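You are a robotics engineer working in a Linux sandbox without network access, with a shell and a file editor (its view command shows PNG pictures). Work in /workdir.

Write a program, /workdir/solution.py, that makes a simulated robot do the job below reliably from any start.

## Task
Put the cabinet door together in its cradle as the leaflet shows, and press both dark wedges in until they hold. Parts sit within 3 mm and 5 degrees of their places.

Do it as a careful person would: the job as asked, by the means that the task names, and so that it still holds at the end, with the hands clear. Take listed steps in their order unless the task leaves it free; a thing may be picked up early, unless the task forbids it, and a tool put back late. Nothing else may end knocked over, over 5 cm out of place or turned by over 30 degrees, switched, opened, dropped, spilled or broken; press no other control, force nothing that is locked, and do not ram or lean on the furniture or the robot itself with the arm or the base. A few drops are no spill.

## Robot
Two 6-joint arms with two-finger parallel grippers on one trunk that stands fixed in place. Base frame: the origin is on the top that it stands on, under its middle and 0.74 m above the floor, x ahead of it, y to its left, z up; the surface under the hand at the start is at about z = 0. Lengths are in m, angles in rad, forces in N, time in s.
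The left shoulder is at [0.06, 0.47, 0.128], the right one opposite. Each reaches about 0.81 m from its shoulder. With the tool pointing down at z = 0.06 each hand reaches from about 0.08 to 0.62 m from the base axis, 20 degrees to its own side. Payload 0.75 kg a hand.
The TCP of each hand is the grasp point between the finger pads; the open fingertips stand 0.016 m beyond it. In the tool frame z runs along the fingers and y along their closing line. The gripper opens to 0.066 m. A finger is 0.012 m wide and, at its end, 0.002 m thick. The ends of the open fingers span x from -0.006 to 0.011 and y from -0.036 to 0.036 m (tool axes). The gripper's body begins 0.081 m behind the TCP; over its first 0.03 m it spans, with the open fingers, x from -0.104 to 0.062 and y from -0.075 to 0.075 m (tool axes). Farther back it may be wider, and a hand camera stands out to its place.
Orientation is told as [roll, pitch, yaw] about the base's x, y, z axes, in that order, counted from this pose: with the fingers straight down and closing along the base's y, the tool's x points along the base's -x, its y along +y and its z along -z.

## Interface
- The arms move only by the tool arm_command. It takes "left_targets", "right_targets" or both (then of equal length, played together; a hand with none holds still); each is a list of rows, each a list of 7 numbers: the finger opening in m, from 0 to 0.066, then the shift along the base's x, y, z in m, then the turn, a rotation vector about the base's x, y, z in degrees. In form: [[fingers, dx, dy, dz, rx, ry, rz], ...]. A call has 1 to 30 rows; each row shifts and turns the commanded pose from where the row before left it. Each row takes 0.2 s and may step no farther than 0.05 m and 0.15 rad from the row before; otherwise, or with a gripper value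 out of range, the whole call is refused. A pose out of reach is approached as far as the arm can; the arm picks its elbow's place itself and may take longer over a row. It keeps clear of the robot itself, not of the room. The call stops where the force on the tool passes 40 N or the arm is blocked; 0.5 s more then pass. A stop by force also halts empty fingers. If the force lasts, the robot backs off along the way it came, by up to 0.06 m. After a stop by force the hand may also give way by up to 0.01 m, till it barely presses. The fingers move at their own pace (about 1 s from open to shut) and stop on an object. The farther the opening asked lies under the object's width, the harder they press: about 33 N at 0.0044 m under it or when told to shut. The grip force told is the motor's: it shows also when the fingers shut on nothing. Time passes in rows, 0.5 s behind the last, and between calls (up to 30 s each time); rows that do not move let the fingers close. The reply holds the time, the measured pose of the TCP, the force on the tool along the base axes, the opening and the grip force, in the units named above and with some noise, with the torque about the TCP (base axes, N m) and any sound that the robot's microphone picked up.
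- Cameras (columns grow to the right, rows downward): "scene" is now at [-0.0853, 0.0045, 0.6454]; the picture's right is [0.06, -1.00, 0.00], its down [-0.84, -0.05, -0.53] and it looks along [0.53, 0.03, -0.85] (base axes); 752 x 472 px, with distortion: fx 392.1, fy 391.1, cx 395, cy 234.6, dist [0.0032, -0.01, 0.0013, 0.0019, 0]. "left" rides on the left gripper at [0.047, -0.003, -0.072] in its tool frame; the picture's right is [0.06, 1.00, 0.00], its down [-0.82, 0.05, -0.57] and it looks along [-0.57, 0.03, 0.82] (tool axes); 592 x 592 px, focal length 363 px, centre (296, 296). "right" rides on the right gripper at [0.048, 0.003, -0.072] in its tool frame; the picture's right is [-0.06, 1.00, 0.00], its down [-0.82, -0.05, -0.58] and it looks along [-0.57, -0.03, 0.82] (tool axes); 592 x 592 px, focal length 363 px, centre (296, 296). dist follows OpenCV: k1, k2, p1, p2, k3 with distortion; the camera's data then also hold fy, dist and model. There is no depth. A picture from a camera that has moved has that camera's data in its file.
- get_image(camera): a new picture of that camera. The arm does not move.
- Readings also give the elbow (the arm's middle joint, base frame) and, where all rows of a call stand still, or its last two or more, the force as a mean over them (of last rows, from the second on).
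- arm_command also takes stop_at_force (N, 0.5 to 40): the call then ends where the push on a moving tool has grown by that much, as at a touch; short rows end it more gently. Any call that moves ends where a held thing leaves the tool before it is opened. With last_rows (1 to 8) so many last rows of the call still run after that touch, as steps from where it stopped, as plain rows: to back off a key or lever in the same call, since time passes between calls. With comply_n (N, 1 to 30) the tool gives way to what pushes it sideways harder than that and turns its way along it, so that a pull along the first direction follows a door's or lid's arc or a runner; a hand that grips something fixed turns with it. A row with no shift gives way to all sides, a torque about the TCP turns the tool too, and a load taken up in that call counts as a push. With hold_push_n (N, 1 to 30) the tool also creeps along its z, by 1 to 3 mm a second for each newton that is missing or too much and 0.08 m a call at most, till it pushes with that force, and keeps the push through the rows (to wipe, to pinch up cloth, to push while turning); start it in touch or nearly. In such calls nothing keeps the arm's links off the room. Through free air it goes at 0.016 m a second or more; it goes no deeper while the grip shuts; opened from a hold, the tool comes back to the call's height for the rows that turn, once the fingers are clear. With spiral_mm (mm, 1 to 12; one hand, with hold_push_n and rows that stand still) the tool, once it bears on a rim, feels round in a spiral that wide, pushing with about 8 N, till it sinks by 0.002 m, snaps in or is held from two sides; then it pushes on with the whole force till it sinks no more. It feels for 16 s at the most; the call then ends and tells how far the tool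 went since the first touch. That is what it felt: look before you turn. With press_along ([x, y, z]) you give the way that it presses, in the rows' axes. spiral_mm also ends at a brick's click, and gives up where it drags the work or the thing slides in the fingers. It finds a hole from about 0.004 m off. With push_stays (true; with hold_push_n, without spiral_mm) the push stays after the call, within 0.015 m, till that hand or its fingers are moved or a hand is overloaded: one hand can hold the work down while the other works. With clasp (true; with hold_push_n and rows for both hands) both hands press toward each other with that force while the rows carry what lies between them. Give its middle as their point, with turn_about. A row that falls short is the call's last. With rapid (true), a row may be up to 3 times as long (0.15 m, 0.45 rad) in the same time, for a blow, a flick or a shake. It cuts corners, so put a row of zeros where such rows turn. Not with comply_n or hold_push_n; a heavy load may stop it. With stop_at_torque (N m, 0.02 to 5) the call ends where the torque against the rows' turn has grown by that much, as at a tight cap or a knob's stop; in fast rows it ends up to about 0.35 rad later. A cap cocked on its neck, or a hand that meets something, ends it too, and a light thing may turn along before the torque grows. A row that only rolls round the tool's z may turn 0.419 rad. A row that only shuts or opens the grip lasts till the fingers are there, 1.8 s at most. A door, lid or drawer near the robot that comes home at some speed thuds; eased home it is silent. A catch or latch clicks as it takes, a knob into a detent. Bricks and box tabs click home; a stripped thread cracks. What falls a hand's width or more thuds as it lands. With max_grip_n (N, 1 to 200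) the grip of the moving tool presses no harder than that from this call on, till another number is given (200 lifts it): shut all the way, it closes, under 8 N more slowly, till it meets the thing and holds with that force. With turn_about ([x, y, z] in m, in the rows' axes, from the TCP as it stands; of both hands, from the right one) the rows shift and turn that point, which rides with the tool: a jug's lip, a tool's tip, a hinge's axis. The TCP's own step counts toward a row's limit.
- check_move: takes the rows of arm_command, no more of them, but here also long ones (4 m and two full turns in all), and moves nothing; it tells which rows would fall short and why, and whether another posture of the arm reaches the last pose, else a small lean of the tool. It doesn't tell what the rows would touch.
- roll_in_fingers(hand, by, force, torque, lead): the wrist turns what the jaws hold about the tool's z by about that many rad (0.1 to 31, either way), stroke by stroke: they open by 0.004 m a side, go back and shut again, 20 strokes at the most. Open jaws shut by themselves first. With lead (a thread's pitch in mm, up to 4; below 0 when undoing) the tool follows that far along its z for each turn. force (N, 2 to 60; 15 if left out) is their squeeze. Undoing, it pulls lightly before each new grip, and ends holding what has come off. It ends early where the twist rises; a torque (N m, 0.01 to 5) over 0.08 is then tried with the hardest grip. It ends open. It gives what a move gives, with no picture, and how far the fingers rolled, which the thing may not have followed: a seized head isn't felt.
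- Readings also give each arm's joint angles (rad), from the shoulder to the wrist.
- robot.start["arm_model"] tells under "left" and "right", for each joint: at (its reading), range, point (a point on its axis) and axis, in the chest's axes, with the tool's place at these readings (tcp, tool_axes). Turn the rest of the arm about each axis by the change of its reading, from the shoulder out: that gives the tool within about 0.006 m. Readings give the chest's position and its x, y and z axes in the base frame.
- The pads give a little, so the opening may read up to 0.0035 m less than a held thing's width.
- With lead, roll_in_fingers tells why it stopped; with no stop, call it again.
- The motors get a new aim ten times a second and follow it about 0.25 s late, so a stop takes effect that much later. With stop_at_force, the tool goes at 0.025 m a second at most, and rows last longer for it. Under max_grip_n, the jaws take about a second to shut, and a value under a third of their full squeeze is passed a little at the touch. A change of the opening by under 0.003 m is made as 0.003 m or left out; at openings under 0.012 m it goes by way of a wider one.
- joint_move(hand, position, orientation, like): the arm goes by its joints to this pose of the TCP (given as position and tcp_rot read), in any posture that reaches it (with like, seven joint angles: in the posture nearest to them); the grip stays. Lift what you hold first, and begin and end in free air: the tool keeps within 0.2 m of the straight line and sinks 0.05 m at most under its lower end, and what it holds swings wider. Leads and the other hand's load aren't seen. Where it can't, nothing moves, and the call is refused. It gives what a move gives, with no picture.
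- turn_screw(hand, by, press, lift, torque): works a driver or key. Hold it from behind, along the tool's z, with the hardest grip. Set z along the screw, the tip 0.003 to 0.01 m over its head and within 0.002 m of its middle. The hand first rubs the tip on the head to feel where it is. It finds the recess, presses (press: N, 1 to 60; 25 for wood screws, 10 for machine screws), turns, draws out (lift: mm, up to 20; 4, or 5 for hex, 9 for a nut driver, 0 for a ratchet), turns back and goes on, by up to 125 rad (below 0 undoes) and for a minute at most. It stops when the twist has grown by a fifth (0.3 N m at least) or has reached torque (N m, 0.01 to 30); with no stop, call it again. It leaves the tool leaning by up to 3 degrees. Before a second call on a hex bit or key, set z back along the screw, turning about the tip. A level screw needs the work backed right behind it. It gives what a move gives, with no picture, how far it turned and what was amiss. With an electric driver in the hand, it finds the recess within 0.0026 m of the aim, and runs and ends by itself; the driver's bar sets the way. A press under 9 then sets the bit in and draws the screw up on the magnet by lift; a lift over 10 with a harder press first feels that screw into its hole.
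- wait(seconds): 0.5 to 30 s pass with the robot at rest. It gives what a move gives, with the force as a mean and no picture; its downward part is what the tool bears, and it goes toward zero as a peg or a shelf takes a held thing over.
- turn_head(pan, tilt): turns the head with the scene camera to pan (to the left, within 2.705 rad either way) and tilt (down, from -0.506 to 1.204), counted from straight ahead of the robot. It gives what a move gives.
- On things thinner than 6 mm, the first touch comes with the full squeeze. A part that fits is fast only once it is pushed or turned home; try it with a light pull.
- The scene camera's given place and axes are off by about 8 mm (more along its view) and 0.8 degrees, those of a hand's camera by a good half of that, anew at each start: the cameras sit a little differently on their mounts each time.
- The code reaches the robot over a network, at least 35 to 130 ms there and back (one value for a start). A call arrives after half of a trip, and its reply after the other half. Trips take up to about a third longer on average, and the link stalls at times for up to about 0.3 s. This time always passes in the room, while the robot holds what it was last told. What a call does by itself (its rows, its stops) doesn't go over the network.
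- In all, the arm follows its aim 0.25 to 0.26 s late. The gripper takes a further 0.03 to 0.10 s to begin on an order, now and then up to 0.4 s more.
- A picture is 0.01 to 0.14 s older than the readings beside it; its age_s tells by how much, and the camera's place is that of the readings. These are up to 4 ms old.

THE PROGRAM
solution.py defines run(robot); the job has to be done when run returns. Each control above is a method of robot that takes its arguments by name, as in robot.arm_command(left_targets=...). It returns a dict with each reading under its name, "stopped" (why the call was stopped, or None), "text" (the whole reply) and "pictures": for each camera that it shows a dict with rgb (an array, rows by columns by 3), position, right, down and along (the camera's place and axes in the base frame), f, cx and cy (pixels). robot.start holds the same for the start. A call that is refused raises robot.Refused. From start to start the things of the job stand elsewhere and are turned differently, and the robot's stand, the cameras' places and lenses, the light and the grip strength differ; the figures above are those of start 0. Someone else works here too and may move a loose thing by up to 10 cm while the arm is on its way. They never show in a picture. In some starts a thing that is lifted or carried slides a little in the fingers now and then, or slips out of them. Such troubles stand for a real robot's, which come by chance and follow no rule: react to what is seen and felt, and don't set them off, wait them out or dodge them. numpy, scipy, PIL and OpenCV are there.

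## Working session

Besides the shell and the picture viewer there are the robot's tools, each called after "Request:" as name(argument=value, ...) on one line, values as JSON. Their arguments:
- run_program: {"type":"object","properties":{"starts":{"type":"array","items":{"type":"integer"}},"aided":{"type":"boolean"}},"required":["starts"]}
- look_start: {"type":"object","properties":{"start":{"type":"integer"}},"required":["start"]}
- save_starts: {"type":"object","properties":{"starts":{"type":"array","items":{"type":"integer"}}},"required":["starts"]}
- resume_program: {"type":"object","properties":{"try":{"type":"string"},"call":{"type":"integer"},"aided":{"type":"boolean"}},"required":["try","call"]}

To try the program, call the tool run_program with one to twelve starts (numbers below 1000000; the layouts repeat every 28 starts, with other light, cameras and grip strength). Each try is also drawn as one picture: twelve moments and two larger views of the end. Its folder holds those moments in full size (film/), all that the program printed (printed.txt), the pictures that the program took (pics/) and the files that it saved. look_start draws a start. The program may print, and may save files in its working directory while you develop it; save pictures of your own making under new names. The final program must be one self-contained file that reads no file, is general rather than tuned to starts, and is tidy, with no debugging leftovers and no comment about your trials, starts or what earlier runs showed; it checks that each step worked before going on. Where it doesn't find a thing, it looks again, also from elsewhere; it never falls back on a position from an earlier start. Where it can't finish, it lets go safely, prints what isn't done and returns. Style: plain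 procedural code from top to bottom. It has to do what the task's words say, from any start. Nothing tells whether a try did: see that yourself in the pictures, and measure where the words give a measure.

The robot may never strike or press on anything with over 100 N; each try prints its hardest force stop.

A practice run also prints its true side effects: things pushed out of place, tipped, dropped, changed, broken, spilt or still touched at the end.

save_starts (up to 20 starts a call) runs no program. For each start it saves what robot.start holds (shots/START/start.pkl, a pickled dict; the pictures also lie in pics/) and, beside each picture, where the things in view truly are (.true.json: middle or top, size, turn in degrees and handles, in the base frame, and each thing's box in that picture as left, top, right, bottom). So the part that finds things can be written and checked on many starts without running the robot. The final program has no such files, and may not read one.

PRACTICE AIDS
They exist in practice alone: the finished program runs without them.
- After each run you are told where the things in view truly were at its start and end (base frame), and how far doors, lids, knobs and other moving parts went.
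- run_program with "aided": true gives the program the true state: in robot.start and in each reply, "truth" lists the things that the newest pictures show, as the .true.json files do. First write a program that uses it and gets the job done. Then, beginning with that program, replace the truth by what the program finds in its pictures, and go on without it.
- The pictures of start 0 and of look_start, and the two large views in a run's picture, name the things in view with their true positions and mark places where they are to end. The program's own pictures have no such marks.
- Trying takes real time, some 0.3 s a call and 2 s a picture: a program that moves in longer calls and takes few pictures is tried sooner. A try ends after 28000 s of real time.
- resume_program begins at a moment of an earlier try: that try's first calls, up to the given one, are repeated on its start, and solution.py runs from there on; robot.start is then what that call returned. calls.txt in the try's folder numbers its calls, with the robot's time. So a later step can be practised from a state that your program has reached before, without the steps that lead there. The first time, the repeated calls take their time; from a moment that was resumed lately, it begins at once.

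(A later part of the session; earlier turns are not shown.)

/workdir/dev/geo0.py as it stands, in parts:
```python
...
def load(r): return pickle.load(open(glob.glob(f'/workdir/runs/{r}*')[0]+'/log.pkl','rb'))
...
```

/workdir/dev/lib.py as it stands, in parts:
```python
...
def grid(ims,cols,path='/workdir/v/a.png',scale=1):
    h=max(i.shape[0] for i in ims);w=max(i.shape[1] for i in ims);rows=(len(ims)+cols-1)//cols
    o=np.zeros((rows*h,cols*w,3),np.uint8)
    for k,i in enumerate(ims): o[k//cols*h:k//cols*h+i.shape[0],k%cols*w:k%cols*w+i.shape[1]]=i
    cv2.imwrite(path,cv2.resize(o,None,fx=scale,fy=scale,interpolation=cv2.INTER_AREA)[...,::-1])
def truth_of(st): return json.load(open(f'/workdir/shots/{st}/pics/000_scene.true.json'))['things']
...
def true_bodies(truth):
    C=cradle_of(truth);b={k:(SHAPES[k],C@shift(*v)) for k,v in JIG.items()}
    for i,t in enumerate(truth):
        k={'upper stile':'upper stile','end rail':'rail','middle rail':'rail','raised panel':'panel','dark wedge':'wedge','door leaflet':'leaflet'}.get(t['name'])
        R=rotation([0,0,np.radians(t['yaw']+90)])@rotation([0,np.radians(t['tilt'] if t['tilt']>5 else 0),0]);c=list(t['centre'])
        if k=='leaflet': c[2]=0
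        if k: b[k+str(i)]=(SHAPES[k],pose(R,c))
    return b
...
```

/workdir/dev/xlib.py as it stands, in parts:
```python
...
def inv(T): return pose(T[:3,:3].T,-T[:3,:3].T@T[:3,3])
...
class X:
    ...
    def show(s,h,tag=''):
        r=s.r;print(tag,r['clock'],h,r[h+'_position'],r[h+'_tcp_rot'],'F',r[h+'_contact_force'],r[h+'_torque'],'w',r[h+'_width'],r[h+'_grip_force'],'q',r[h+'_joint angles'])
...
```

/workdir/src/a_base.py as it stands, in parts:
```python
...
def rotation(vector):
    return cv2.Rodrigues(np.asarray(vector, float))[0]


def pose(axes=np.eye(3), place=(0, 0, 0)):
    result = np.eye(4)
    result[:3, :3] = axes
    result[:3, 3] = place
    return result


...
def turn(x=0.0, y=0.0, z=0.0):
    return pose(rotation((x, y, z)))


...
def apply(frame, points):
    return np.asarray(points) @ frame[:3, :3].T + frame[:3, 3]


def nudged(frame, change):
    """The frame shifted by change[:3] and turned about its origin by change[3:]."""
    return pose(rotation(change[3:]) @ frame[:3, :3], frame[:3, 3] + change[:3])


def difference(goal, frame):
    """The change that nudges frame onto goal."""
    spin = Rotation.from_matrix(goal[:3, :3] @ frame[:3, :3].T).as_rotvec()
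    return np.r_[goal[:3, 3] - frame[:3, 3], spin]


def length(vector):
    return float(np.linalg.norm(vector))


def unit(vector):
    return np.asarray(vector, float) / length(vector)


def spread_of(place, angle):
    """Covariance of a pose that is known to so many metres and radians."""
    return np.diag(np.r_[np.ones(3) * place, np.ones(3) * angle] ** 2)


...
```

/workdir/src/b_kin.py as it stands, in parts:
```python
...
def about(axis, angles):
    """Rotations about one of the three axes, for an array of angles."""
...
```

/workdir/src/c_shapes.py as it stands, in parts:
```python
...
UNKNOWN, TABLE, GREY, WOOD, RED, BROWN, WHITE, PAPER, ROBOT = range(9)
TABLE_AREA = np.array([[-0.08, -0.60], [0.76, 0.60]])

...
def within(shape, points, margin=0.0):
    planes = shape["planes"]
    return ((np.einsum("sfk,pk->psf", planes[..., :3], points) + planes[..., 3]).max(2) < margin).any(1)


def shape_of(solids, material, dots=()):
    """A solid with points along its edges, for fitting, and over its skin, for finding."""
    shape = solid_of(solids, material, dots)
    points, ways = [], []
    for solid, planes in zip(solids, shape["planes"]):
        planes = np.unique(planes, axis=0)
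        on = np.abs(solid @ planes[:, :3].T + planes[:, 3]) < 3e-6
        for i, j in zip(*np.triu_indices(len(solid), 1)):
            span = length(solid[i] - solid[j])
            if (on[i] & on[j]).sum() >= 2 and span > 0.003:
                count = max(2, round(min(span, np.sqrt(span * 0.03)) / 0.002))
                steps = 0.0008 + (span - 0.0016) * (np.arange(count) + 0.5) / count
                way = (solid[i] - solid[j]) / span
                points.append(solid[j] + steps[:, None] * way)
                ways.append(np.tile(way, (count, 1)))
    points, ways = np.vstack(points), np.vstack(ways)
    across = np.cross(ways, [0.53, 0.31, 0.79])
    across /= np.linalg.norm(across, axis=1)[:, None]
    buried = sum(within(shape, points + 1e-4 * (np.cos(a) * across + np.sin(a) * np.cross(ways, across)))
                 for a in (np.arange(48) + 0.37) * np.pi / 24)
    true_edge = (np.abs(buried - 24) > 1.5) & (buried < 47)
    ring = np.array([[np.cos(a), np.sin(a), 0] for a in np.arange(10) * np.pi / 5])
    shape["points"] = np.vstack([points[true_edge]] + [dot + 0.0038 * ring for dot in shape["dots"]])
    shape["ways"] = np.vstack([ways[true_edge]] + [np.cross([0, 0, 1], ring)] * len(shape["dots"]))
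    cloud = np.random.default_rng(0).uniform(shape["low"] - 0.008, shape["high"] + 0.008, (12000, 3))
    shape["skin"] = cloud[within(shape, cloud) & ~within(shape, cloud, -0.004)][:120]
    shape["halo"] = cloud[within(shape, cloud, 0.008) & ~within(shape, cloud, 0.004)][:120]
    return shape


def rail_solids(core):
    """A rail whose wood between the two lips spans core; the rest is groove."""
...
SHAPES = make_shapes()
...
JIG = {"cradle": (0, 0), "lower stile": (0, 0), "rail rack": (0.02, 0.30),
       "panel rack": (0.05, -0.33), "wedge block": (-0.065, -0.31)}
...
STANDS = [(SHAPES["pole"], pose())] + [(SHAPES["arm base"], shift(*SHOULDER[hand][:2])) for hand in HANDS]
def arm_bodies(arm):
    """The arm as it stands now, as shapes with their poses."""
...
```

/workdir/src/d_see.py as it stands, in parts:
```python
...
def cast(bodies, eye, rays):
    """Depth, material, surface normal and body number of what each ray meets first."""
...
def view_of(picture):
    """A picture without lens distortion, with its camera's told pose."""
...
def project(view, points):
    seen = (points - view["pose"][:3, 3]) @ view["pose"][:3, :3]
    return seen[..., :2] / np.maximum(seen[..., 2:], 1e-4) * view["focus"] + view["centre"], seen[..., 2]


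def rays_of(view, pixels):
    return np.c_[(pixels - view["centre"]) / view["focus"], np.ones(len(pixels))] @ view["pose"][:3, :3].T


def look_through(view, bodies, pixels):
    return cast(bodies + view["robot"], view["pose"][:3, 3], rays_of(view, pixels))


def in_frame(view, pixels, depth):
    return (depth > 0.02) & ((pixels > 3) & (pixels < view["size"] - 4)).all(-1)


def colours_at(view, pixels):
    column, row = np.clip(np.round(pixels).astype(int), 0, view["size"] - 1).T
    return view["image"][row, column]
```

View /workdir/v/a.png

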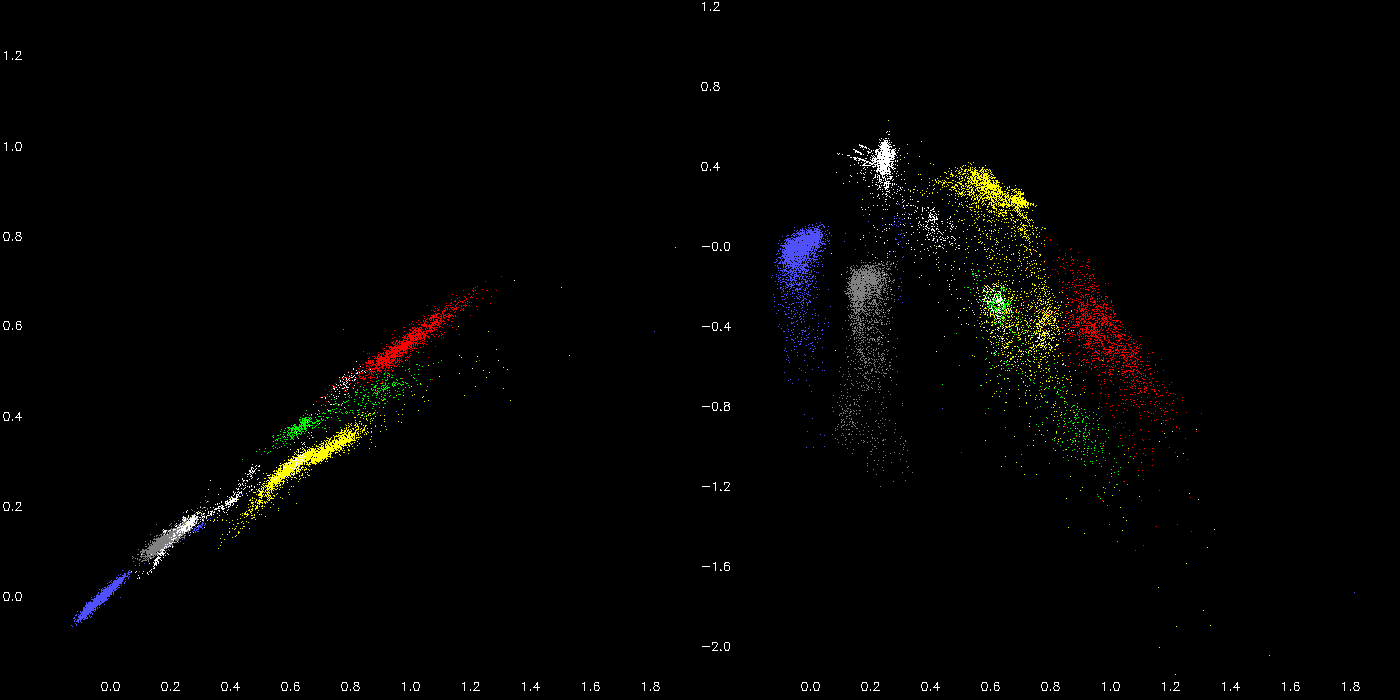

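```bash
cd /workdir/src && cat >> d_see.py <<'E'
def table_colour(view, bodies):
    """Logarithm of the bare table's colour in this view, or None if too little of it shows."""
    pixels = np.mgrid[8:view["size"][0]:16, 8:view["size"][1]:16].reshape(2, -1).T.astype(float)
    bare = look_through(view, bodies, pixels)[1] == TABLE
    return np.median(np.log(colours_at(view, pixels[bare]) + 4), 0) if bare.sum() > 80 else None


# Per material: least and most warmth and redness against the table's colour, and its brightness.
LOOKS = np.array([[-9, 9, -9, 9, 0.5], [-0.3, 0.11, -9, 9, 0.62], [0.06, 0.36, -9, 9, 0.42],
                  [0.37, 9, -9, 0.145, 0.85], [0.6, 9, 0.17, 9, 0.55], [0.45, 9, 0.125, 0.23, 0.3],
                  [0.05, 0.45, -9, 9, 1.1], [0.07, 0.36, -9, 9, 1.1], [-9, 9, -9, 9, 0.15]])


def off_colour(view, colours, material):
    """How far these colours lie outside the material's range; not above zero if within it."""
    tint = np.log(colours + 4) - view["table"]
    warmth = tint[..., 0] - tint[..., 2]
    redness = tint[..., 0] - tint[..., 1] - 0.33 * warmth
    looks = np.moveaxis(LOOKS[material], -1, 0)
    glare = np.where(colours[..., 0] > 247, 0.3, 0.0)
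    return np.maximum(np.maximum(looks[0] - warmth - glare, warmth - looks[1]),
                      np.maximum(looks[2] - redness - glare, redness - looks[3]))


# ---------------------------------------------------------------- fitting edges

def edge_samples(view, bodies, numbers, gap):
    """Points about gap pixels apart on those edges of the numbered bodies that should show."""
    points = np.vstack([apply(bodies[n][1], bodies[n][0]["points"]) for n in numbers])
    ways = np.vstack([bodies[n][0]["ways"] @ bodies[n][1][:3, :3].T for n in numbers])
    pixels, depth = project(view, points)
    along = (project(view, points + 1e-4 * ways)[0] - pixels) / 1e-4
    scale = np.linalg.norm(along, axis=1)
    kept = np.nonzero(in_frame(view, pixels, depth) & (scale * depth > 0.15 * view["focus"])
                      & (np.arange(len(points)) * 0.618034 % 1 < scale * 0.002 / gap))[0]
    kept = kept[look_through(view, bodies, pixels[kept])[0] > depth[kept] - 4e-4]
    across = along[kept, ::-1] * [1, -1] / scale[kept, None]
    far, sides, normal, _ = look_through(view, bodies, np.vstack([pixels[kept] - 1.3 * across,
                                                                  pixels[kept] + 1.3 * across]))
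    far, sides, normal = far.reshape(2, -1), sides.reshape(2, -1), normal.reshape(2, -1, 3)
    light = np.log(LOOKS[sides, 4] * (0.62 + 0.38 * np.maximum(normal[..., 2], -0.5)))
    flat = ((sides[0] == sides[1]) & ((normal[0] * normal[1]).sum(1) > 0.98)
            & (np.abs(far[0] - far[1]) < 0.003 + 0.01 * depth[kept]))
    shows = ~flat & ~((sides == ROBOT) & (far < depth[kept] + 0.003)).any(0)
    step = np.where((sides != UNKNOWN).all(0), light[1] - light[0], 0)
    return {"points": points[kept][shows], "pixels": pixels[kept][shows], "depth": depth[kept][shows],
            "across": across[shows], "sides": sides[:, shows], "step": step[shows]}


def edge_slopes(view, samples, centre):
    """Pixels that each sample moves across its edge as the body is nudged about centre."""
    ray = (samples["pixels"] - view["centre"]) / view["focus"]
    pull = np.c_[samples["across"], -(samples["across"] * ray).sum(1)] * view["focus"] / samples["depth"][:, None]
    pull = pull @ view["pose"][:3, :3].T
    return np.c_[pull, np.cross(samples["points"] - centre, pull)]


def edges_near(view, samples, reach):
    """Offsets and worths of the likeliest picture edges within reach pixels of each sample."""
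    steps = np.arange(-2 * reach - 5, 2 * reach + 6) * 0.5
    line = samples["pixels"][:, None] + steps[:, None] * samples["across"][:, None]
    colours = 0
    for aside in (-1.5, 0, 1.5):
        spots = (line + aside * (samples["across"][:, ::-1] * [-1, 1])[:, None]).astype(np.float32)
        colours = colours + cv2.remap(view["image"], spots[..., 0], spots[..., 1], cv2.INTER_LINEAR,
                                      borderMode=cv2.BORDER_REPLICATE) / 3
    light = colours.mean(2)
    change = colours[:, 6:-2] - colours[:, 2:-6]
    contrast = np.sqrt((change ** 2).mean(2))
    strength = contrast / (np.maximum(light[:, :-8], light[:, 8:]) * 0.7 + 45)
    worth = strength / (strength + 0.08) * np.clip(strength / 0.04 - 0.5, 0, 1)
    for side, part in zip(samples["sides"], (np.s_[:, :-8], np.s_[:, 8:])):
        wrong = off_colour(view, colours[part], side[:, None]) - 2 / (light[part] + 3)
        worth *= np.clip(1 - wrong / 0.15, 0.05, 1)
    shaded = (samples["sides"][0] == samples["sides"][1]) | (samples["sides"] == WHITE).any(0)
    reverse = (np.abs(samples["step"]) > 0.25)[:, None] & (change.mean(2) * samples["step"][:, None] < 0)
    worth *= np.where(reverse, np.where(shaded, 0.3, 0.7)[:, None], 1)
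    before, here, after = contrast[:, :-2], contrast[:, 1:-1], contrast[:, 2:]
    worth = worth[:, 1:-1] * ((here >= before) & (here > after))
    offsets = steps[5:-5] + 0.25 * np.clip((before - after) / np.minimum(before - 2 * here + after, -1e-6), -1, 1)
    best = np.argsort(-worth, axis=1)[:, :3 + reach // 10]
    return np.take_along_axis(offsets, best, 1), np.take_along_axis(worth, best, 1)


def best_change(slopes, offsets, worth, root, reach, rng):
    """Anneals toward the change, among those that root allows, that puts most samples on edges."""
    moves = (slopes @ root).astype(np.float32)
    steps = np.arange(-2 * reach, 2 * reach + 1, dtype=np.float32) * 0.5
    gaps = (steps[None, None] - offsets.T[..., None].astype(np.float32)) ** 2
    rows = np.arange(len(moves)) * len(steps)
    tries = np.vstack([np.zeros(6), rng.normal(size=(1500, 6)) * rng.uniform(0.5, 1.3, (1500, 1))])
    stiffness = moves.T @ moves / len(moves)
    width = max(np.sqrt(np.trace(stiffness)) / 3, 1.0)
    while True:
        table = (np.exp(gaps * np.float32(-0.5 / width ** 2)) * worth.T[..., None]).max(0).ravel()
        scatter = np.linalg.cholesky(np.linalg.inv(stiffness / (0.6 * width) ** 2 + 4 * np.eye(6)))
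        for _ in range(2):
            cells = np.clip((tries.astype(np.float32) @ moves.T * 2 + 2 * reach + 0.5).astype(int), 0, 4 * reach)
            best = tries[np.argsort(0.002 * (tries ** 2).sum(1) - table[cells + rows].mean(1))[:40]]
            tries = np.vstack([best, np.repeat(best, 12, 0)
                               + rng.normal(size=(480, 6)) @ scatter.T * rng.uniform(0.2, 1, (480, 1))])
        if width <= 1:
            return root @ best[0]
        width = max(width * 0.65, 1.0)


def align(gather, start, doubt, rng):
    """Fits a pose to picture edges. gather(pose, gap) lists (view, samples, slopes) for that pose.

    Gives the pose, the weight of what was seen, and the share of the outline that was found.
    """
    frame, root, prior = start, np.linalg.cholesky(doubt), np.linalg.inv(doubt)
    unseen = {"pose": start, "weight": np.zeros((6, 6)), "support": 0.0, "worth": 0.0, "count": 0}
    for share, width in ((1, 0), (0.35, 0), (0, 2.5), (0, 1.4), (0, 1)):
        seen = [item for item in gather(frame, 8 if share else 3) if len(item[2])]
        if sum(len(item[2]) for item in seen) < 8:
            return unseen
        slopes = np.vstack([item[2] for item in seen])
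        blur = np.sqrt(((slopes @ root * share) ** 2).sum(1).mean())
        if share and blur < 1.2:
            continue
        reach = int(min(90, 3 * blur + 5))
        offsets, worth = map(np.vstack, zip(*(edges_near(view, samples, reach) for view, samples, _ in seen)))
        if share:
            frame = nudged(frame, best_change(slopes, offsets, worth, root * share, reach, rng))
            continue
        nearest = (worth * np.exp(-0.5 * (offsets / width) ** 2)).argmax(1)[:, None]
        offsets, worth = np.take_along_axis(offsets, nearest, 1)[:, 0], np.take_along_axis(worth, nearest, 1)[:, 0]
        change = np.zeros(6)
        for _ in range(4):
            trust = worth / (1 + ((offsets - slopes @ change) / (0.5 * width)) ** 2) ** 2
            weight = slopes.T @ (slopes * trust[:, None])
            change = np.linalg.solve(weight + prior, slopes.T @ (trust * offsets) - prior @ difference(frame, start))
        frame = nudged(frame, change)
    worth = worth * (np.abs(offsets - slopes @ change) < 1.2)
    sides = np.hstack([item[1]["sides"] for item in seen])
    outline = (sides[0] != sides[1]) & (sides != UNKNOWN).all(0)
    return {"pose": frame, "weight": weight, "worth": float(worth.mean()), "count": int(outline.sum()),
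            "support": float((worth[outline] > 0.2).sum() / (outline.sum() + 3))}


def fit_camera(view, fixed, others, start, doubt, rng):
    """Fits the view's pose to the fixed bodies."""
    def gather(frame, gap):
        moved = {**view, "pose": frame}
        samples = edge_samples(moved, fixed + others, range(len(fixed)), gap)
        return [(moved, samples, -edge_slopes(moved, samples, frame[:3, 3]))]
    return align(gather, start, doubt, rng)


def fit_body(views, shape, others, start, doubt, rng):
    """Fits one body's pose to several views."""
    def gather(frame, gap):
        each = [edge_samples(view, [(shape, frame)] + others, [0], gap) for view in views]
        return [(view, samples, edge_slopes(view, samples, frame[:3, 3])) for view, samples in zip(views, each)]
    return align(gather, start, doubt, rng)


def showing(view, body, others):
    """Share of the body that the view should show, and its pixels to the metre."""
    pixels, depth = project(view, apply(body[1], body[0]["skin"][:40]))
    shown = in_frame(view, pixels, depth)
    shown[shown] = look_through(view, [body] + others, pixels[shown])[3] == 0
    return shown.mean(), view["focus"] / max(depth.mean(), 0.05)


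def clearest(views, body, others, count):
    """The views that show the body best, from directions that differ."""
    worth = np.array([share ** 2 * np.sqrt(scale) for share, scale in (showing(v, body, others) for v in views)])
    ways = np.array([unit(view["pose"][:3, 3] - body[1][:3, 3]) for view in views])
    chosen = []
    while len(chosen) < count and worth.max() > 0:
        chosen.append(views[worth.argmax()])
        worth = worth * np.minimum(np.linalg.norm(ways - ways[worth.argmax()], axis=1) / 0.6, 1)
    return chosen


# ---------------------------------------------------------------- finding loose things

def silhouette(view, bodies):
    mask = np.zeros(view["size"][::-1], np.uint8)
    for shape, frame in bodies:
        for solid in shape["solids"]:
            pixels, depth = project(view, apply(frame, solid))
            if depth.max() > 0.01 and depth.min() > -0.01:
                corners = cv2.convexHull(np.clip(pixels, -20000, 20000).round().astype(np.int32))
                cv2.fillConvexPoly(mask, corners, 1)
    return cv2.dilate(mask, np.ones((3, 3), np.uint8)) > 0


def evidence(view, material, known):
    """Per pixel: 1 for the material where nothing known explains it, -2 where it can't be, else about 0."""
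    image = view["image"]
    match = off_colour(view, image, material) <= 0
    if material in (GREY, PAPER):
        match &= (np.log(image + 4).mean(2) > view["table"].mean() + 0.1) == (material == PAPER)
    same = [body for body in known if body[0]["material"] in (material, PAPER)]
    result = np.where(off_colour(view, image, TABLE) <= 0, -2.0, -0.5).astype(np.float32)
    result[silhouette(view, known)] = 0
    result[match] = 1
    result[match & silhouette(view, same)] = 0.05
    result[silhouette(view, view["robot"])] = 0
    result[[0, -1]] = result[:, [0, -1]] = 0
    return result


def votes(views, maps, points):
    """Each view's evidence for these points."""
    result = []
    for view, found in zip(views, maps):
        seen = (points - view["pose"][:3, 3].astype(np.float32)) @ view["pose"][:3, :3].astype(np.float32)
        pixels = seen[..., :2] * (view["focus"] / np.maximum(seen[..., 2:], 1e-3)) + (view["centre"] + 0.5)
        pixels = np.clip(pixels, 0, view["size"] - 1).astype(np.int32)
        result.append(found[pixels[..., 1], pixels[..., 0]])
    return np.array(result)


def agreement(ballots):
    return ballots.sum(0) / ((np.abs(ballots) > 0.1).sum(0) + 0.3)


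def likely_poses(views, shape, known, upright, count, rng):
    """Different poses in which the shape fills the unexplained patches of its colour."""
    maps = [evidence(view, shape["material"], known) for view in views]
    seeds = []
    for view, found in zip(views, maps):
        pixels = np.argwhere(found == 1)[:, ::-1]
        rays = rays_of(view, pixels[rng.permutation(len(pixels))[:2000]])
        rays = rays[rays[:, 2] < -0.1]
        heights = rng.uniform(0.003, 0.03, len(rays)) * rng.choice([1, 1, 1, 3, 8], len(rays))
        seeds.append(view["pose"][:3, 3] + rays * ((heights - view["pose"][2, 3]) / rays[:, 2])[:, None])
    seeds = np.vstack(seeds).astype(np.float32)
    seeds = seeds[((seeds[:, :2] > TABLE_AREA[0]) & (seeds[:, :2] < TABLE_AREA[1])).all(1)]
    seeds = seeds[agreement(votes(views, maps, seeds)) > 0.6]
    if not len(seeds):
        return []
    size = shape["high"] - shape["low"]
    corners = np.vstack(shape["solids"])
    rests = [np.eye(3)] if upright else [turn(y=np.pi / 2)[:3, :3], turn(x=np.pi / 2)[:3, :3], np.eye(3)]
    rests = np.array([rest for rest in rests if upright or np.abs(rest[2] @ size) < 0.15])
    free = np.array([1, 1, 0, 0, 0, 1]) if upright else np.ones(6)
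    total = 3000
    axes = (Rotation.from_rotvec(rng.normal(size=(total, 3)) * [0.1, 0.1, 0] * free[3:]).as_matrix()
            @ about(2, rng.uniform(-np.pi, np.pi, total)) @ rests[rng.integers(len(rests), size=total)])
    places = seeds[rng.integers(len(seeds), size=total)] - np.einsum(
        "nij,nj->ni", axes, shape["skin"][rng.integers(len(shape["skin"]), size=total)] * 0.6)
    places[:, 2] *= free[2]
    family = np.arange(total)
    for step, keep, samples in ((0.1, 90, 30), (0.07, 90, 30), (0.05, 60, 40), (0.035, 40, 60),
                                (0.025, 30, 80), (0.015, 24, 120), (0.01, 24, 120), (0, count, 120)):
        places[:, 2] = np.maximum(places[:, 2], -(axes[:, 2] @ corners.T).min(1))
        points = np.vstack([shape["skin"][:samples], shape["halo"][:samples]])
        ballots = votes(views, maps, (points @ np.swapaxes(axes, 1, 2) + places[:, None]).astype(np.float32))
        score = agreement(ballots[..., :samples]).mean(1) + 0.4 * (ballots[..., samples:].min(0) < -0.3).mean(1)
        chosen = []
        for index in np.argsort(-score)[np.unique(family[np.argsort(-score)], return_index=True)[1]][
                np.argsort(-np.sort(score)[::-1][np.unique(family[np.argsort(-score)], return_index=True)[1]])]:
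            alike = np.abs(np.einsum("nij,ij->nj", axes[chosen], axes[index])).min(1, initial=1) > 0.97
            if not (alike & (np.linalg.norm(places[chosen] - places[index], axis=1) < 0.1 * size.max())).any():
                chosen.append(index)
            if len(chosen) == keep:
                break
        if not step:
            return [(pose(axes[index], places[index]), score[index]) for index in chosen]
        family = np.repeat(np.arange(len(chosen)), 16)
        change = rng.normal(size=(len(family), 6)) * free * step * (rng.random((len(family), 6)) < 0.6)
        change[::16] = 0
        parents = np.array(chosen)[family]
        axes = Rotation.from_rotvec(change[:, 3:] * 2.5).as_matrix() @ axes[parents]
        places = places[parents] + change[:, :3] * size.max() * [0.7, 0.7, 0.4]


E
python3 - <<'E'
s=open('/workdir/src/d_see.py').read()
old=s[s.index("        chosen = []\n        for index in np.argsort(-score)[np.unique"):s.index("            alike = np.abs")]
s=s.replace(old,"""        order = np.argsort(-score)
        chosen = []
        for index in order[np.sort(np.unique(family[order], return_index=True)[1])]:
""")
open('/workdir/src/d_see.py','w').write(s)
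E
cd ../dev && cat >> lib.py <<'E'
def dots(view,bodies,numbers,scale=1):
    im=cv2.resize(np.clip(view['image'],0,255).astype(np.uint8),None,fx=scale,fy=scale,interpolation=cv2.INTER_CUBIC);s=edge_samples(view,bodies,numbers,2)
    if len(s['points']):
        o,w=edges_near(view,s,4)
        for uv,g in zip(s['pixels'],((np.abs(o)<1)&(w>.2)).any(1)): cv2.circle(im,tuple(int(round(x)) for x in (uv+.5)*scale-.5),0 if scale<2 else 1,(0,255,0) if g else (255,0,255),-1)
    return im
E
cat > /tmp/t.py <<'E'
exec(open('/workdir/dev/lib.py').read())
out=pickle.load(open('/workdir/dev/cal1.pkl','rb'));arms=pickle.load(open('/workdir/dev/arms.pkl','rb'));rng=np.random.default_rng(0)
for st in out:
    L=pickle.load(open(f'/workdir/runs/009_start{st}/log.pkl','rb'));TB=true_bodies(truth_of(st));V=[]
    known=[b for k,b in TB.items() if k in JIG or 'panel' in k or 'wedge' in k]
    for i in(0,1,2,3,4,5,15,16,17,18,19):
        p=L[i];v=view_of(p);v['pose']=out[st][i]['pose']
        A={h:dict(arms[st,h,15],joints=np.delete(p['r'][h+'_joint angles'],2),width=p['r'][h+'_width']) for h in HANDS}
        v['robot']=STANDS+arm_bodies(A['left'])+arm_bodies(A['right']);v['table']=table_colour(v,known);V.append(v)
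    for kind in('leaflet','upper stile','rail','rail','rail'):
        t=time.time();C=likely_poses(V,SHAPES[kind],known,kind=='leaflet',4,rng);t1=time.time();res=[]
        for T,sc in C:
            vs=clearest(V,(SHAPES[kind],T),known,4);f=fit_body(vs,SHAPES[kind],known,T,spread_of(.006,.06),rng)
            d=min(length(f['pose'][:3,3]-b[1][:3,3]) for k,b in TB.items() if kind in k and k not in JIG);res.append((f['support'],sc,f['worth'],d*1000,length(T[:3,3]-f['pose'][:3,3])*1000,f['pose']))
        print(st,kind,'%.1f %.1fs'%(t1-t,time.time()-t1),' | '.join('%.2f %.2f %.2f %.0f %.0f'%r[:5] for r in res))
        known.append((SHAPES[kind],max(res,key=lambda r:r[0])[5]))
E
time python3 /tmp/t.py
```

```text
1 leaflet 1.1 0.2s 0.22 0.85 0.17 79 4 | 0.00 0.83 0.13 108 1 | 0.04 0.82 0.21 119 2 | 0.67 0.81 0.33 17 20
1 upper stile 0.7 0.3s 0.20 1.15 0.41 8 24 | 0.60 1.11 0.28 16 19 | 0.00 1.10 0.18 570 10 | 0.12 1.06 0.24 579 11
1 rail 0.7 0.4s 0.10 1.72 0.46 199 12 | 0.14 1.32 0.15 141 12 | 0.82 1.19 0.62 0 9 | 0.34 1.19 0.19 21 7
1 rail 0.7 0.4s 0.82 1.43 0.65 145 18 | 0.79 1.21 0.60 0 4 | 0.82 1.20 0.61 0 6 | 0.81 1.17 0.62 0 5
1 rail 0.7 0.3s 0.00 1.24 0.03 294 3 | 0.79 1.16 0.62 0 11 | 0.10 1.09 0.15 671 8 | 0.03 1.08 0.13 666 5
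13 leaflet 0.7 0.2s 0.68 0.77 0.52 4 21 | 0.09 0.77 0.10 121 6 | 0.03 0.75 0.17 72 10 | 0.15 0.74 0.15 80 9
13 upper stile 0.6 0.4s 0.90 1.26 0.71 0 8 | 0.67 1.12 0.37 57 3 | 0.00 1.05 0.12 667 10 | 0.00 1.04 0.13 664 11
13 rail 0.6 0.3s 0.82 1.22 0.60 0 7 | 0.25 1.19 0.26 23 15 | 0.01 1.16 0.18 111 12 | 0.31 1.16 0.19 22 11
13 rail 0.6 0.4s 0.51 1.51 0.42 151 18 | 0.45 1.44 0.38 202 7 | 0.34 1.23 0.14 140 5 | 0.30 1.14 0.19 22 9
13 rail 0.6 0.4s 0.28 1.32 0.29 203 10 | 0.86 1.19 0.63 1 17 | 0.25 1.13 0.16 40 7 | 0.73 1.13 0.56 0 6
6 leaflet 0.7 0.2s 0.10 0.79 0.12 77 6 | 0.19 0.78 0.25 82 12 | 0.05 0.78 0.26 161 11 | 0.59 0.77 0.30 32 27
6 upper stile 0.6 0.3s 0.64 1.16 0.38 35 7 | 0.66 1.09 0.40 38 12 | 0.25 1.03 0.14 663 13 | 0.00 1.01 0.17 650 16
6 rail 0.6 0.3s 0.50 1.71 0.33 274 13 | 0.74 1.60 0.65 208 9 | 0.54 1.58 0.44 266 10 | 0.79 1.58 0.48 324 4
6 rail 0.7 0.3s 0.25 1.71 0.15 267 5 | 0.58 1.57 0.38 274 12 | 0.93 1.48 0.62 122 14 | 0.81 1.20 0.62 0 7
6 rail 0.6 0.4s 0.52 1.81 0.34 273 8 | 0.96 1.79 0.63 156 6 | 0.86 1.67 0.50 173 5 | 0.46 1.51 0.32 252 11
20 leaflet 0.9 0.3s 0.44 0.77 0.35 31 12 | 0.03 0.77 0.15 146 3 | 0.06 0.75 0.14 163 8 | 0.20 0.75 0.37 183 11
20 upper stile 0.8 0.5s 0.62 1.37 0.46 68 10 | 0.71 1.18 0.49 18 8 | 0.76 1.06 0.45 64 7 | 0.06 1.01 0.15 588 15
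20 rail 0.8 0.5s 0.46 1.52 0.32 213 4 | 0.80 1.21 0.60 0 5 | 0.81 1.19 0.63 0 10 | 0.28 1.19 0.15 13 8
20 rail 0.8 0.5s 0.05 1.52 0.39 179 2 | 0.60 1.50 0.43 184 10 | 0.46 1.36 0.36 214 8 | 0.22 1.35 0.34 142 6
20 rail 0.8 0.5s 0.50 1.54 0.36 179 17 | 0.45 1.38 0.29 214 7 | 0.30 1.21 0.17 15 7 | 0.12 1.18 0.10 23 8
real	0m23.525s
user	0m29.936s
sys	0m0.866s
```

```bash
cd /workdir/src && python3 - <<'E'
s=open('d_see.py').read()
s=s.replace("    result[match & silhouette(view, same)] = 0.05\n","    result[match & silhouette(view, same)] = 0\n")
s=s.replace("return ballots.sum(0) / ((np.abs(ballots) > 0.1).sum(0) + 0.3)","return ballots.sum(0) / ((ballots != 0).sum(0) + 0.15 * len(ballots))")
s=s.replace("seeds[agreement(votes(views, maps, seeds)) > 0.6]","seeds[agreement(votes(views, maps, seeds)) > 0.55]")
a=s.index("    size = shape[\"high\"] - shape[\"low\"]\n    corners")
s=s[:a]+'''    size = shape["high"] - shape["low"]
    corners = np.vstack(shape["solids"])
    rests = [np.eye(3)] if upright else [rotation((0, np.pi / 2, 0)), rotation((np.pi / 2, 0, 0)), np.eye(3)]
    rests = np.array([rest for rest in rests if upright or np.abs(rest[2] @ size) < 0.15])
    total = 4000
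    leans = (rng.random((total, 1)) < 0.4) & (not upright)
    axes = (Rotation.from_rotvec(rng.normal(size=(total, 3)) * [0.2, 0.2, 0] * leans).as_matrix()
            @ about(2, rng.uniform(-np.pi, np.pi, total)) @ rests[rng.integers(len(rests), size=total)])
    places = seeds[rng.integers(len(seeds), size=total)] - np.einsum(
        "nij,nj->ni", axes, shape["skin"][rng.integers(len(shape["skin"]), size=total)] * 0.6)
    places[:, 2] *= (rng.random(total) < 0.4) & (not upright)
    family = np.arange(total)
    rounds = 16
    for step, keep, samples in zip(np.geomspace(1, 0.08, rounds), np.geomspace(100, 16, rounds).astype(int),
                                   np.geomspace(30, 120, rounds).astype(int)):
        places[:, 2] = np.maximum(places[:, 2], -(axes[:, 2] @ corners.T).min(1))
        points = np.vstack([shape["skin"][:samples], shape["halo"][:samples]])
        ballots = votes(views, maps, (points @ np.swapaxes(axes, 1, 2) + places[:, None]).astype(np.float32))
        score = agreement(ballots[..., :samples]).mean(1) + 0.4 * (ballots[..., samples:].min(0) < 0).mean(1)
        score -= ((places[:, :2] < TABLE_AREA[0]) | (places[:, :2] > TABLE_AREA[1])).any(1)
        order = np.argsort(-score)
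        chosen = []
        for index in order[np.sort(np.unique(family[order], return_index=True)[1])]:
            alike = np.abs(np.einsum("nij,ij->nj", axes[chosen], axes[index])).min(1, initial=1) > 0.96
            if not (alike & (np.linalg.norm(places[chosen] - places[index], axis=1) < 0.1 * size.max())).any():
                chosen.append(index)
            if len(chosen) == keep:
                break
        best = [(pose(axes[index], places[index]), score[index]) for index in chosen[:count]]
        family = np.repeat(np.arange(len(chosen)), 20)
        axes, places = axes[chosen][family], places[chosen][family]
        change = rng.normal(size=(len(family), 6)) * step * (rng.random((len(family), 6)) < 0.45)
        change[::20] = 0
        slide = np.einsum("nij,nj->ni", axes, change[:, :3] * (0.15 * size + 0.008))
        spin = np.einsum("nij,nj->ni", axes, change[:, 3:] * 0.03 / (np.sqrt(size @ size - size ** 2) + 0.04))
        level = (rng.random(len(family)) < 0.4) | upright
        slide[level, 2] = spin[level, :2] = 0
        axes, places = Rotation.from_rotvec(spin).as_matrix() @ axes, places + slide
    return best


def own_spread(frame, place, angle):
    """Like spread_of, with the doubts given along the frame's own axes."""
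    axes = np.kron(np.eye(2), frame[:3, :3])
    return axes @ spread_of(place, angle) @ axes.T


def find(views, shape, known, rng, upright=False):
    """The best fit of the shape to the things in these views that are not yet known, or None."""
    size = shape["high"] - shape["low"]
    lever = np.sqrt(size @ size - size ** 2)
    best = None
    for frame, score in likely_poses(views, shape, known, upright, 6, rng):
        chosen = clearest(views, (shape, frame), known, 4)
        if score < 0.45 or (best and score < best["score"] - 0.15) or not chosen:
            break
        for share in (1, 0.5):
            doubt = own_spread(frame, share * (0.004 + 0.03 * size), share * 0.012 / (lever + 0.02))
            found = fit_body(chosen, shape, known, frame, doubt, rng)
            frame = found["pose"]
        found.update(score=score, merit=found["support"] + found["worth"] + score)
        if not best or found["merit"] > best["merit"]:
            best = found
    return best


'''
open('d_see.py','w').write(s)
t=open('/tmp/t.py').read()
a=t.index("        t=time.time();C=likely")
t=t[:a]+'''        t=time.time();f=find(V,SHAPES[kind],known,rng,kind=='leaflet')
        if not f: print(st,kind,None);continue
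        d=min(length(f['pose'][:3,3]-b[1][:3,3]) for k,b in TB.items() if kind in k and k not in JIG)
        print(st,kind,'%.1fs score %.2f sup %.2f worth %.2f n %d err %.1f'%(time.time()-t,f['score'],f['support'],f['worth'],f['count'],d*1000))
        known.append((SHAPES[kind],f['pose']))
'''
open('/tmp/t.py','w').write(t.replace("'rail','rail','rail'","'rail','rail','rail','rail'"))
E
time python3 /tmp/t.py
```

```text
1 leaflet 1.9s score 0.61 sup 0.19 worth 0.19 n 28 err 30.0
1 upper stile 2.9s score 1.05 sup 0.91 worth 0.72 n 201 err 0.7
1 rail 2.7s score 1.06 sup 0.86 worth 0.66 n 271 err 0.4
1 rail 2.3s score 1.11 sup 0.82 worth 0.61 n 337 err 0.4
1 rail 2.6s score 0.98 sup 0.81 worth 0.61 n 274 err 0.2
1 rail 2.1s score 0.88 sup 0.43 worth 0.18 n 27 err 723.6
13 leaflet 1.6s score 0.59 sup 0.54 worth 0.51 n 23 err 9.9
13 upper stile 1.2s score 1.18 sup 0.90 worth 0.72 n 291 err 0.4
13 rail 2.4s score 1.09 sup 0.82 worth 0.60 n 340 err 0.2
13 rail 2.2s score 1.02 sup 0.86 worth 0.64 n 250 err 0.3
13 rail 1.8s score 0.98 sup 0.74 worth 0.56 n 324 err 0.2
13 rail 1.8s score 0.96 sup 0.00 worth 0.17 n 0 err 194.4
6 leaflet 1.8s score 0.55 sup 0.43 worth 0.20 n 92 err 148.7
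6 upper stile 1.2s score 1.20 sup 0.90 worth 0.73 n 223 err 1.1
6 rail 2.0s score 1.12 sup 0.81 worth 0.61 n 388 err 0.2
6 rail 2.5s score 1.04 sup 0.79 worth 0.60 n 385 err 0.5
6 rail 2.2s score 1.01 sup 0.79 worth 0.59 n 320 err 0.3
6 rail 1.7s score 0.96 sup 0.11 worth 0.10 n 213 err 173.9
20 leaflet 1.5s score 0.57 sup 0.30 worth 0.16 n 53 err 178.2
20 upper stile 1.3s score 1.18 sup 0.93 worth 0.75 n 284 err 0.6
20 rail 1.9s score 1.11 sup 0.88 worth 0.63 n 401 err 0.2
20 rail 1.8s score 1.10 sup 0.78 worth 0.60 n 372 err 0.3
20 rail 1.6s score 0.82 sup 0.28 worth 0.14 n 72 err 653.4
20 rail 1.8s score 0.83 sup 0.27 worth 0.17 n 86 err 251.5
real	0m48.602s
user	1m9.953s
sys	0m0.499s
```

```bash
cd /workdir/dev && cat > /tmp/t2.py <<'E'
exec(open('/workdir/dev/lib.py').read())
ims=[]
for st in range(0,40):
    r=pickle.load(open(f'/workdir/shots/{st}/start.pkl','rb'));v=view_of(r['pictures']['scene']);v['table']=table_colour(v,[])
    X,Y=np.meshgrid(np.arange(1.0,-.2,-.005),np.arange(.8,-.8,-.005),indexing='ij');P=np.stack([X,Y,0*X],-1);uv,z=project(v,P)
    im=cv2.remap(v['image'],*uv.astype(np.float32).transpose(2,0,1),cv2.INTER_LINEAR)
    m=(off_colour(v,im,TABLE)<=0)&(im.mean(2)>40)
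    n,lab,stt,_=cv2.connectedComponentsWithStats(cv2.morphologyEx(m.astype(np.uint8),cv2.MORPH_OPEN,np.ones((5,5))));k=1+stt[1:,4].argmax();mm=lab==k
    if st<14: print(st,'x %.2f %.2f y %.2f %.2f'%(X[mm].min(),X[mm].max(),Y[mm].min(),Y[mm].max()),np.exp(v['table']).round(0))
    ims.append(im.astype(np.uint8))
grid(ims[:28],7,scale=.8)
E
python3 /tmp/t2.py
```

```text
0 x -0.07 0.78 y -0.55 0.64 [121. 139. 147.]
1 x -0.13 0.76 y -0.57 0.62 [124. 145. 158.]
2 x -0.12 0.82 y -0.59 0.63 [109. 127. 131.]
3 x -0.17 0.76 y -0.62 0.57 [122. 144. 151.]
4 x -0.04 0.79 y -0.63 0.56 [117. 135. 144.]
5 x 0.06 0.78 y -0.55 0.58 [116. 128. 133.]
6 x -0.13 0.75 y -0.62 0.58 [119. 133. 141.]
7 x -0.20 0.70 y -0.63 0.59 [124. 144. 154.]
8 x -0.14 0.71 y -0.57 0.43 [112. 130. 143.]
9 x -0.14 0.78 y -0.55 0.63 [107. 128. 138.]
10 x -0.20 0.68 y -0.58 0.61 [119. 130. 136.]
11 x -0.15 0.78 y -0.56 0.64 [113. 133. 142.]
12 x -0.06 0.74 y -0.61 0.55 [122. 144. 157.]
13 x -0.11 0.77 y -0.57 0.63 [120. 136. 140.]
```

View /workdir/v/a.png

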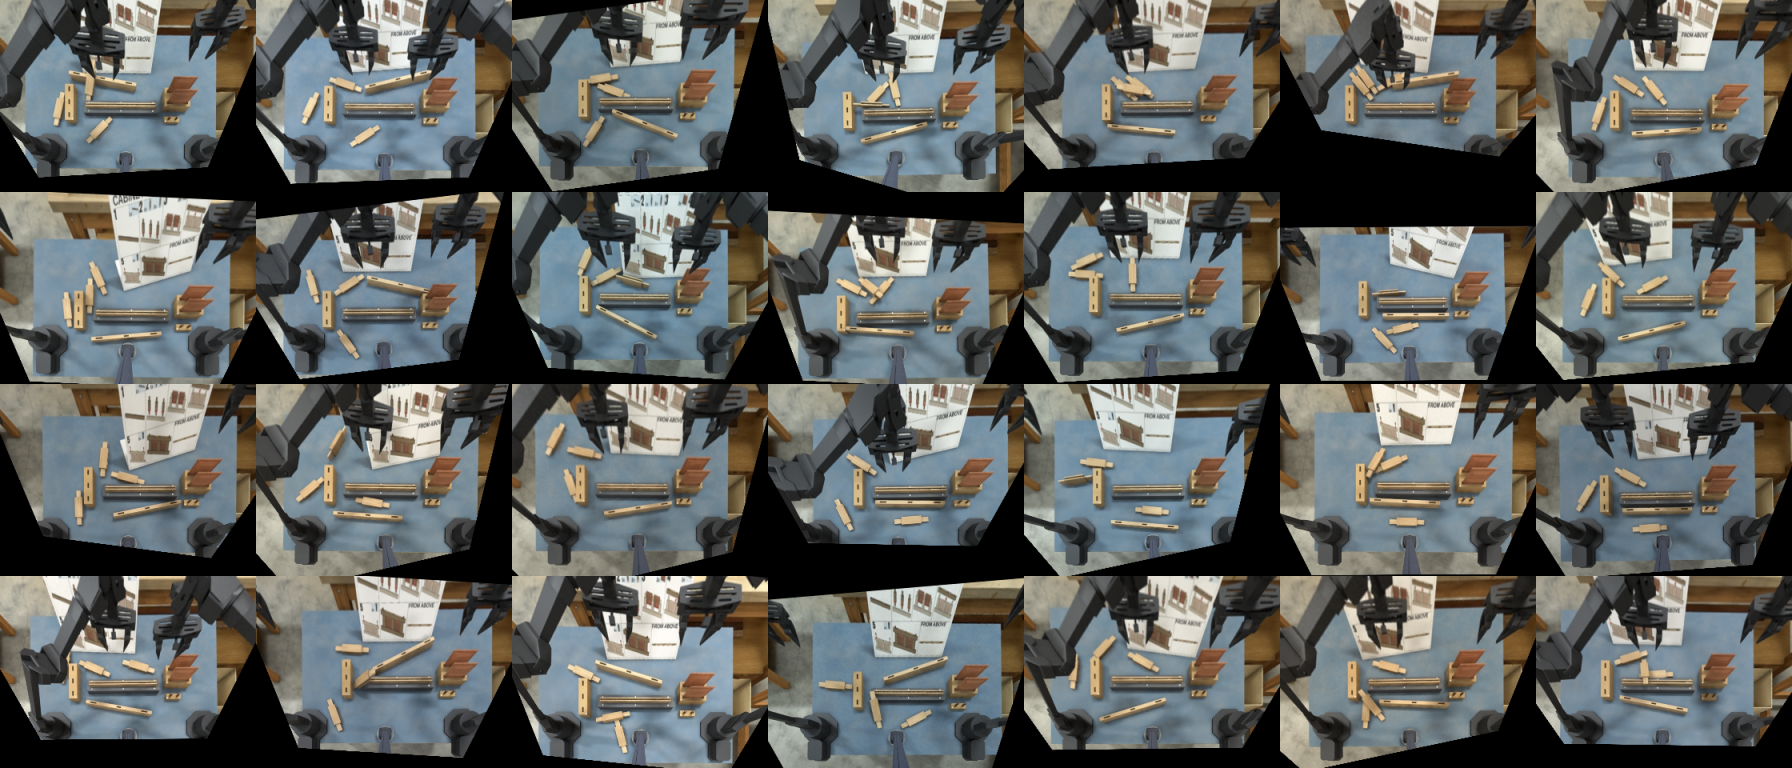

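```bash
cd /workdir/src && python3 - <<'E'
s=open('c_shapes.py').read()
s=s.replace("[[-0.08, -0.60], [0.76, 0.60]]","[[-0.12, -0.57], [0.74, 0.59]]")
old=s[s.index("    cloud = np.random.default_rng(0)"):s.index("    return shape\n\n\ndef rail_solids")]
s=s.replace(old,'''    rim = 0.004 + 0.1 * np.median(shape["high"] - shape["low"])
    cloud = np.random.default_rng(0).uniform(shape["low"] - rim, shape["high"] + rim, (12000, 3))
    shape["skin"] = cloud[within(shape, cloud) & ~within(shape, cloud, -0.004)][:120]
    shape["halo"] = cloud[within(shape, cloud, rim) & ~within(shape, cloud, 0.003)][:120]
''')
open('c_shapes.py','w').write(s)
s=open('d_see.py').read()
old=s[s.index("    bare = look_through(view, bodies, pixels)[1] == TABLE"):s.index("# Per material")]
s=s.replace(old,'''    colours = np.log(colours_at(view, pixels[look_through(view, bodies, pixels)[1] == TABLE]) + 4)
    if len(colours) < 80:
        return None
    warmth, light = colours[:, 0] - colours[:, 2], colours.mean(1)
    alike = (np.abs(warmth - warmth[:, None]) < 0.07) & (np.abs(light - light[:, None]) < 0.15)
    return np.median(colours[alike[alike.sum(1).argmax()]], 0)


''')
old=s[s.index("    match = off_colour(view, image, material) <= 0"):s.index("    result[silhouette(view, view[\"robot\"])] = 0")]
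s=s.replace(old,'''    bare = off_colour(view, image, TABLE) <= 0
    match = off_colour(view, image, material) <= 0
    if material in (GREY, PAPER):
        match &= (np.log(image + 4).mean(2) > view["table"].mean() + 0.1) == (material == PAPER)
    coarse = np.mgrid[2:view["size"][0]:4, 2:view["size"][1]:4].T
    ground = cast([], view["pose"][:3, 3], rays_of(view, coarse.reshape(-1, 2)))[1].reshape(coarse.shape[:2])
    ground = cv2.resize(ground, tuple(view["size"].tolist()), interpolation=cv2.INTER_NEAREST) == TABLE
    same = [body for body in known if body[0]["material"] in (material, PAPER)]
    result = np.where(bare, -2.0, 0.3 * ground if material in (GREY, PAPER) else -0.5).astype(np.float32)
    result[silhouette(view, known)] = 0
    result[match] = (ground & ~silhouette(view, same))[match]
''')
s=s.replace("seeds = seeds[agreement(votes(views, maps, seeds)) > 0.55]","seeds = seeds[agreement(votes(views, maps, seeds)) > 0.5]")
s=s.replace("        if score < 0.45 or (best","        if score < 0.2 or (best")
open('d_see.py','w').write(s)
E
cd ../dev && python3 /tmp/t.py; cat > /tmp/t2.py <<'E'
exec(open('/workdir/dev/lib.py').read())
rng=np.random.default_rng(0);ims=[]
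for st in range(0,40):
    r=pickle.load(open(f'/workdir/shots/{st}/start.pkl','rb'));v=view_of(r['pictures']['scene']);TB=true_bodies(truth_of(st))
    v['robot']=STANDS+sum([arm_bodies(dict(hand=h,errors=NO_ERRORS,joints=np.delete(r[h+'_joint angles'],2),width=.066)) for h in HANDS],[]);v['table']=table_colour(v,[])
    f=find([v],SHAPES['cradle'],[],rng,True)
    d=difference(f['pose'],TB['cradle'][1])
    print(st,'%.2f %.2f'%(f['score'],f['support']),(d[:3]*1000).round(0),np.degrees(d[3:]).round(1),end=' || ')
    f=find([v],SHAPES['leaflet'],[b for k,b in TB.items() if k in JIG],rng,True)
    d=difference(f['pose'],[b for k,b in TB.items() if 'leaf' in k][0][1])
    print('%.2f %.2f'%(f['score'],f['support']),(d[:3]*1000).round(0),np.degrees(d[3:]).round(1))
E
python3 /tmp/t2.py
```

```text
1 leaflet 1.6s score 0.29 sup 0.75 worth 0.38 n 102 err 3.9
1 upper stile 1.8s score 1.07 sup 0.90 worth 0.72 n 169 err 0.9
1 rail 1.7s score 1.10 sup 0.85 worth 0.64 n 280 err 0.4
1 rail 1.6s score 1.07 sup 0.83 worth 0.62 n 324 err 0.4
1 rail 1.5s score 0.92 sup 0.81 worth 0.62 n 272 err 0.2
1 rail 1.6s score 0.67 sup 0.27 worth 0.17 n 153 err 472.7
13 leaflet 1.1s score 0.24 sup 0.19 worth 0.22 n 28 err 27.3
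13 upper stile 1.3s score 1.14 sup 0.90 worth 0.71 n 292 err 0.4
13 rail 2.6s score 1.10 sup 0.83 worth 0.59 n 336 err 0.2
13 rail 2.7s score 1.02 sup 0.85 worth 0.63 n 250 err 0.4
13 rail 2.7s score 1.02 sup 0.69 worth 0.53 n 330 err 0.2
13 rail 2.4s score 0.72 sup 0.37 worth 0.19 n 166 err 102.7
6 leaflet 2.3s score 0.33 sup 0.67 worth 0.37 n 116 err 2.2
6 upper stile 1.3s score 1.19 sup 0.88 worth 0.72 n 222 err 1.1
6 rail 1.9s score 1.09 sup 0.81 worth 0.61 n 387 err 0.2
6 rail 1.8s score 1.05 sup 0.75 worth 0.56 n 407 err 0.4
6 rail 1.6s score 0.99 sup 0.77 worth 0.58 n 333 err 0.3
6 rail 1.5s score 0.29 sup 0.69 worth 0.42 n 67 err 265.6
20 leaflet 1.5s score 0.35 sup 0.70 worth 0.38 n 131 err 2.6
20 upper stile 1.3s score 1.15 sup 0.93 worth 0.73 n 288 err 0.5
20 rail 2.0s score 1.08 sup 0.88 worth 0.63 n 401 err 0.2
20 rail 2.0s score 1.06 sup 0.78 worth 0.59 n 360 err 0.3
20 rail 1.7s score 0.75 sup 0.56 worth 0.30 n 122 err 18.0
20 rail 1.7s score 0.28 sup 0.73 worth 0.61 n 63 err 3.5
0 0.74 0.83 [-2. 15. -4.] [  0.8  -0.8 179.9] || 0.22 0.73 [  82. -111.   23.] [  1.1   2.4 -95. ]
1 0.76 0.88 [-11.  -2.  -4.] [  2.   -0.5 179.9] || 0.23 0.09 [-115. -152.   -5.] [-0.8 -0.5 -3.4]
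2 0.69 0.64 [18. -4.  1.] [-1.2 -0.9 -0.8] || Traceback (most recent call last):
  File "/tmp/t2.py", line 10, in <module>
    d=difference(f['pose'],[b for k,b in TB.items() if 'leaf' in k][0][1])
                 ~^^^^^^^^
TypeError: 'NoneType' object is not subscriptable
```

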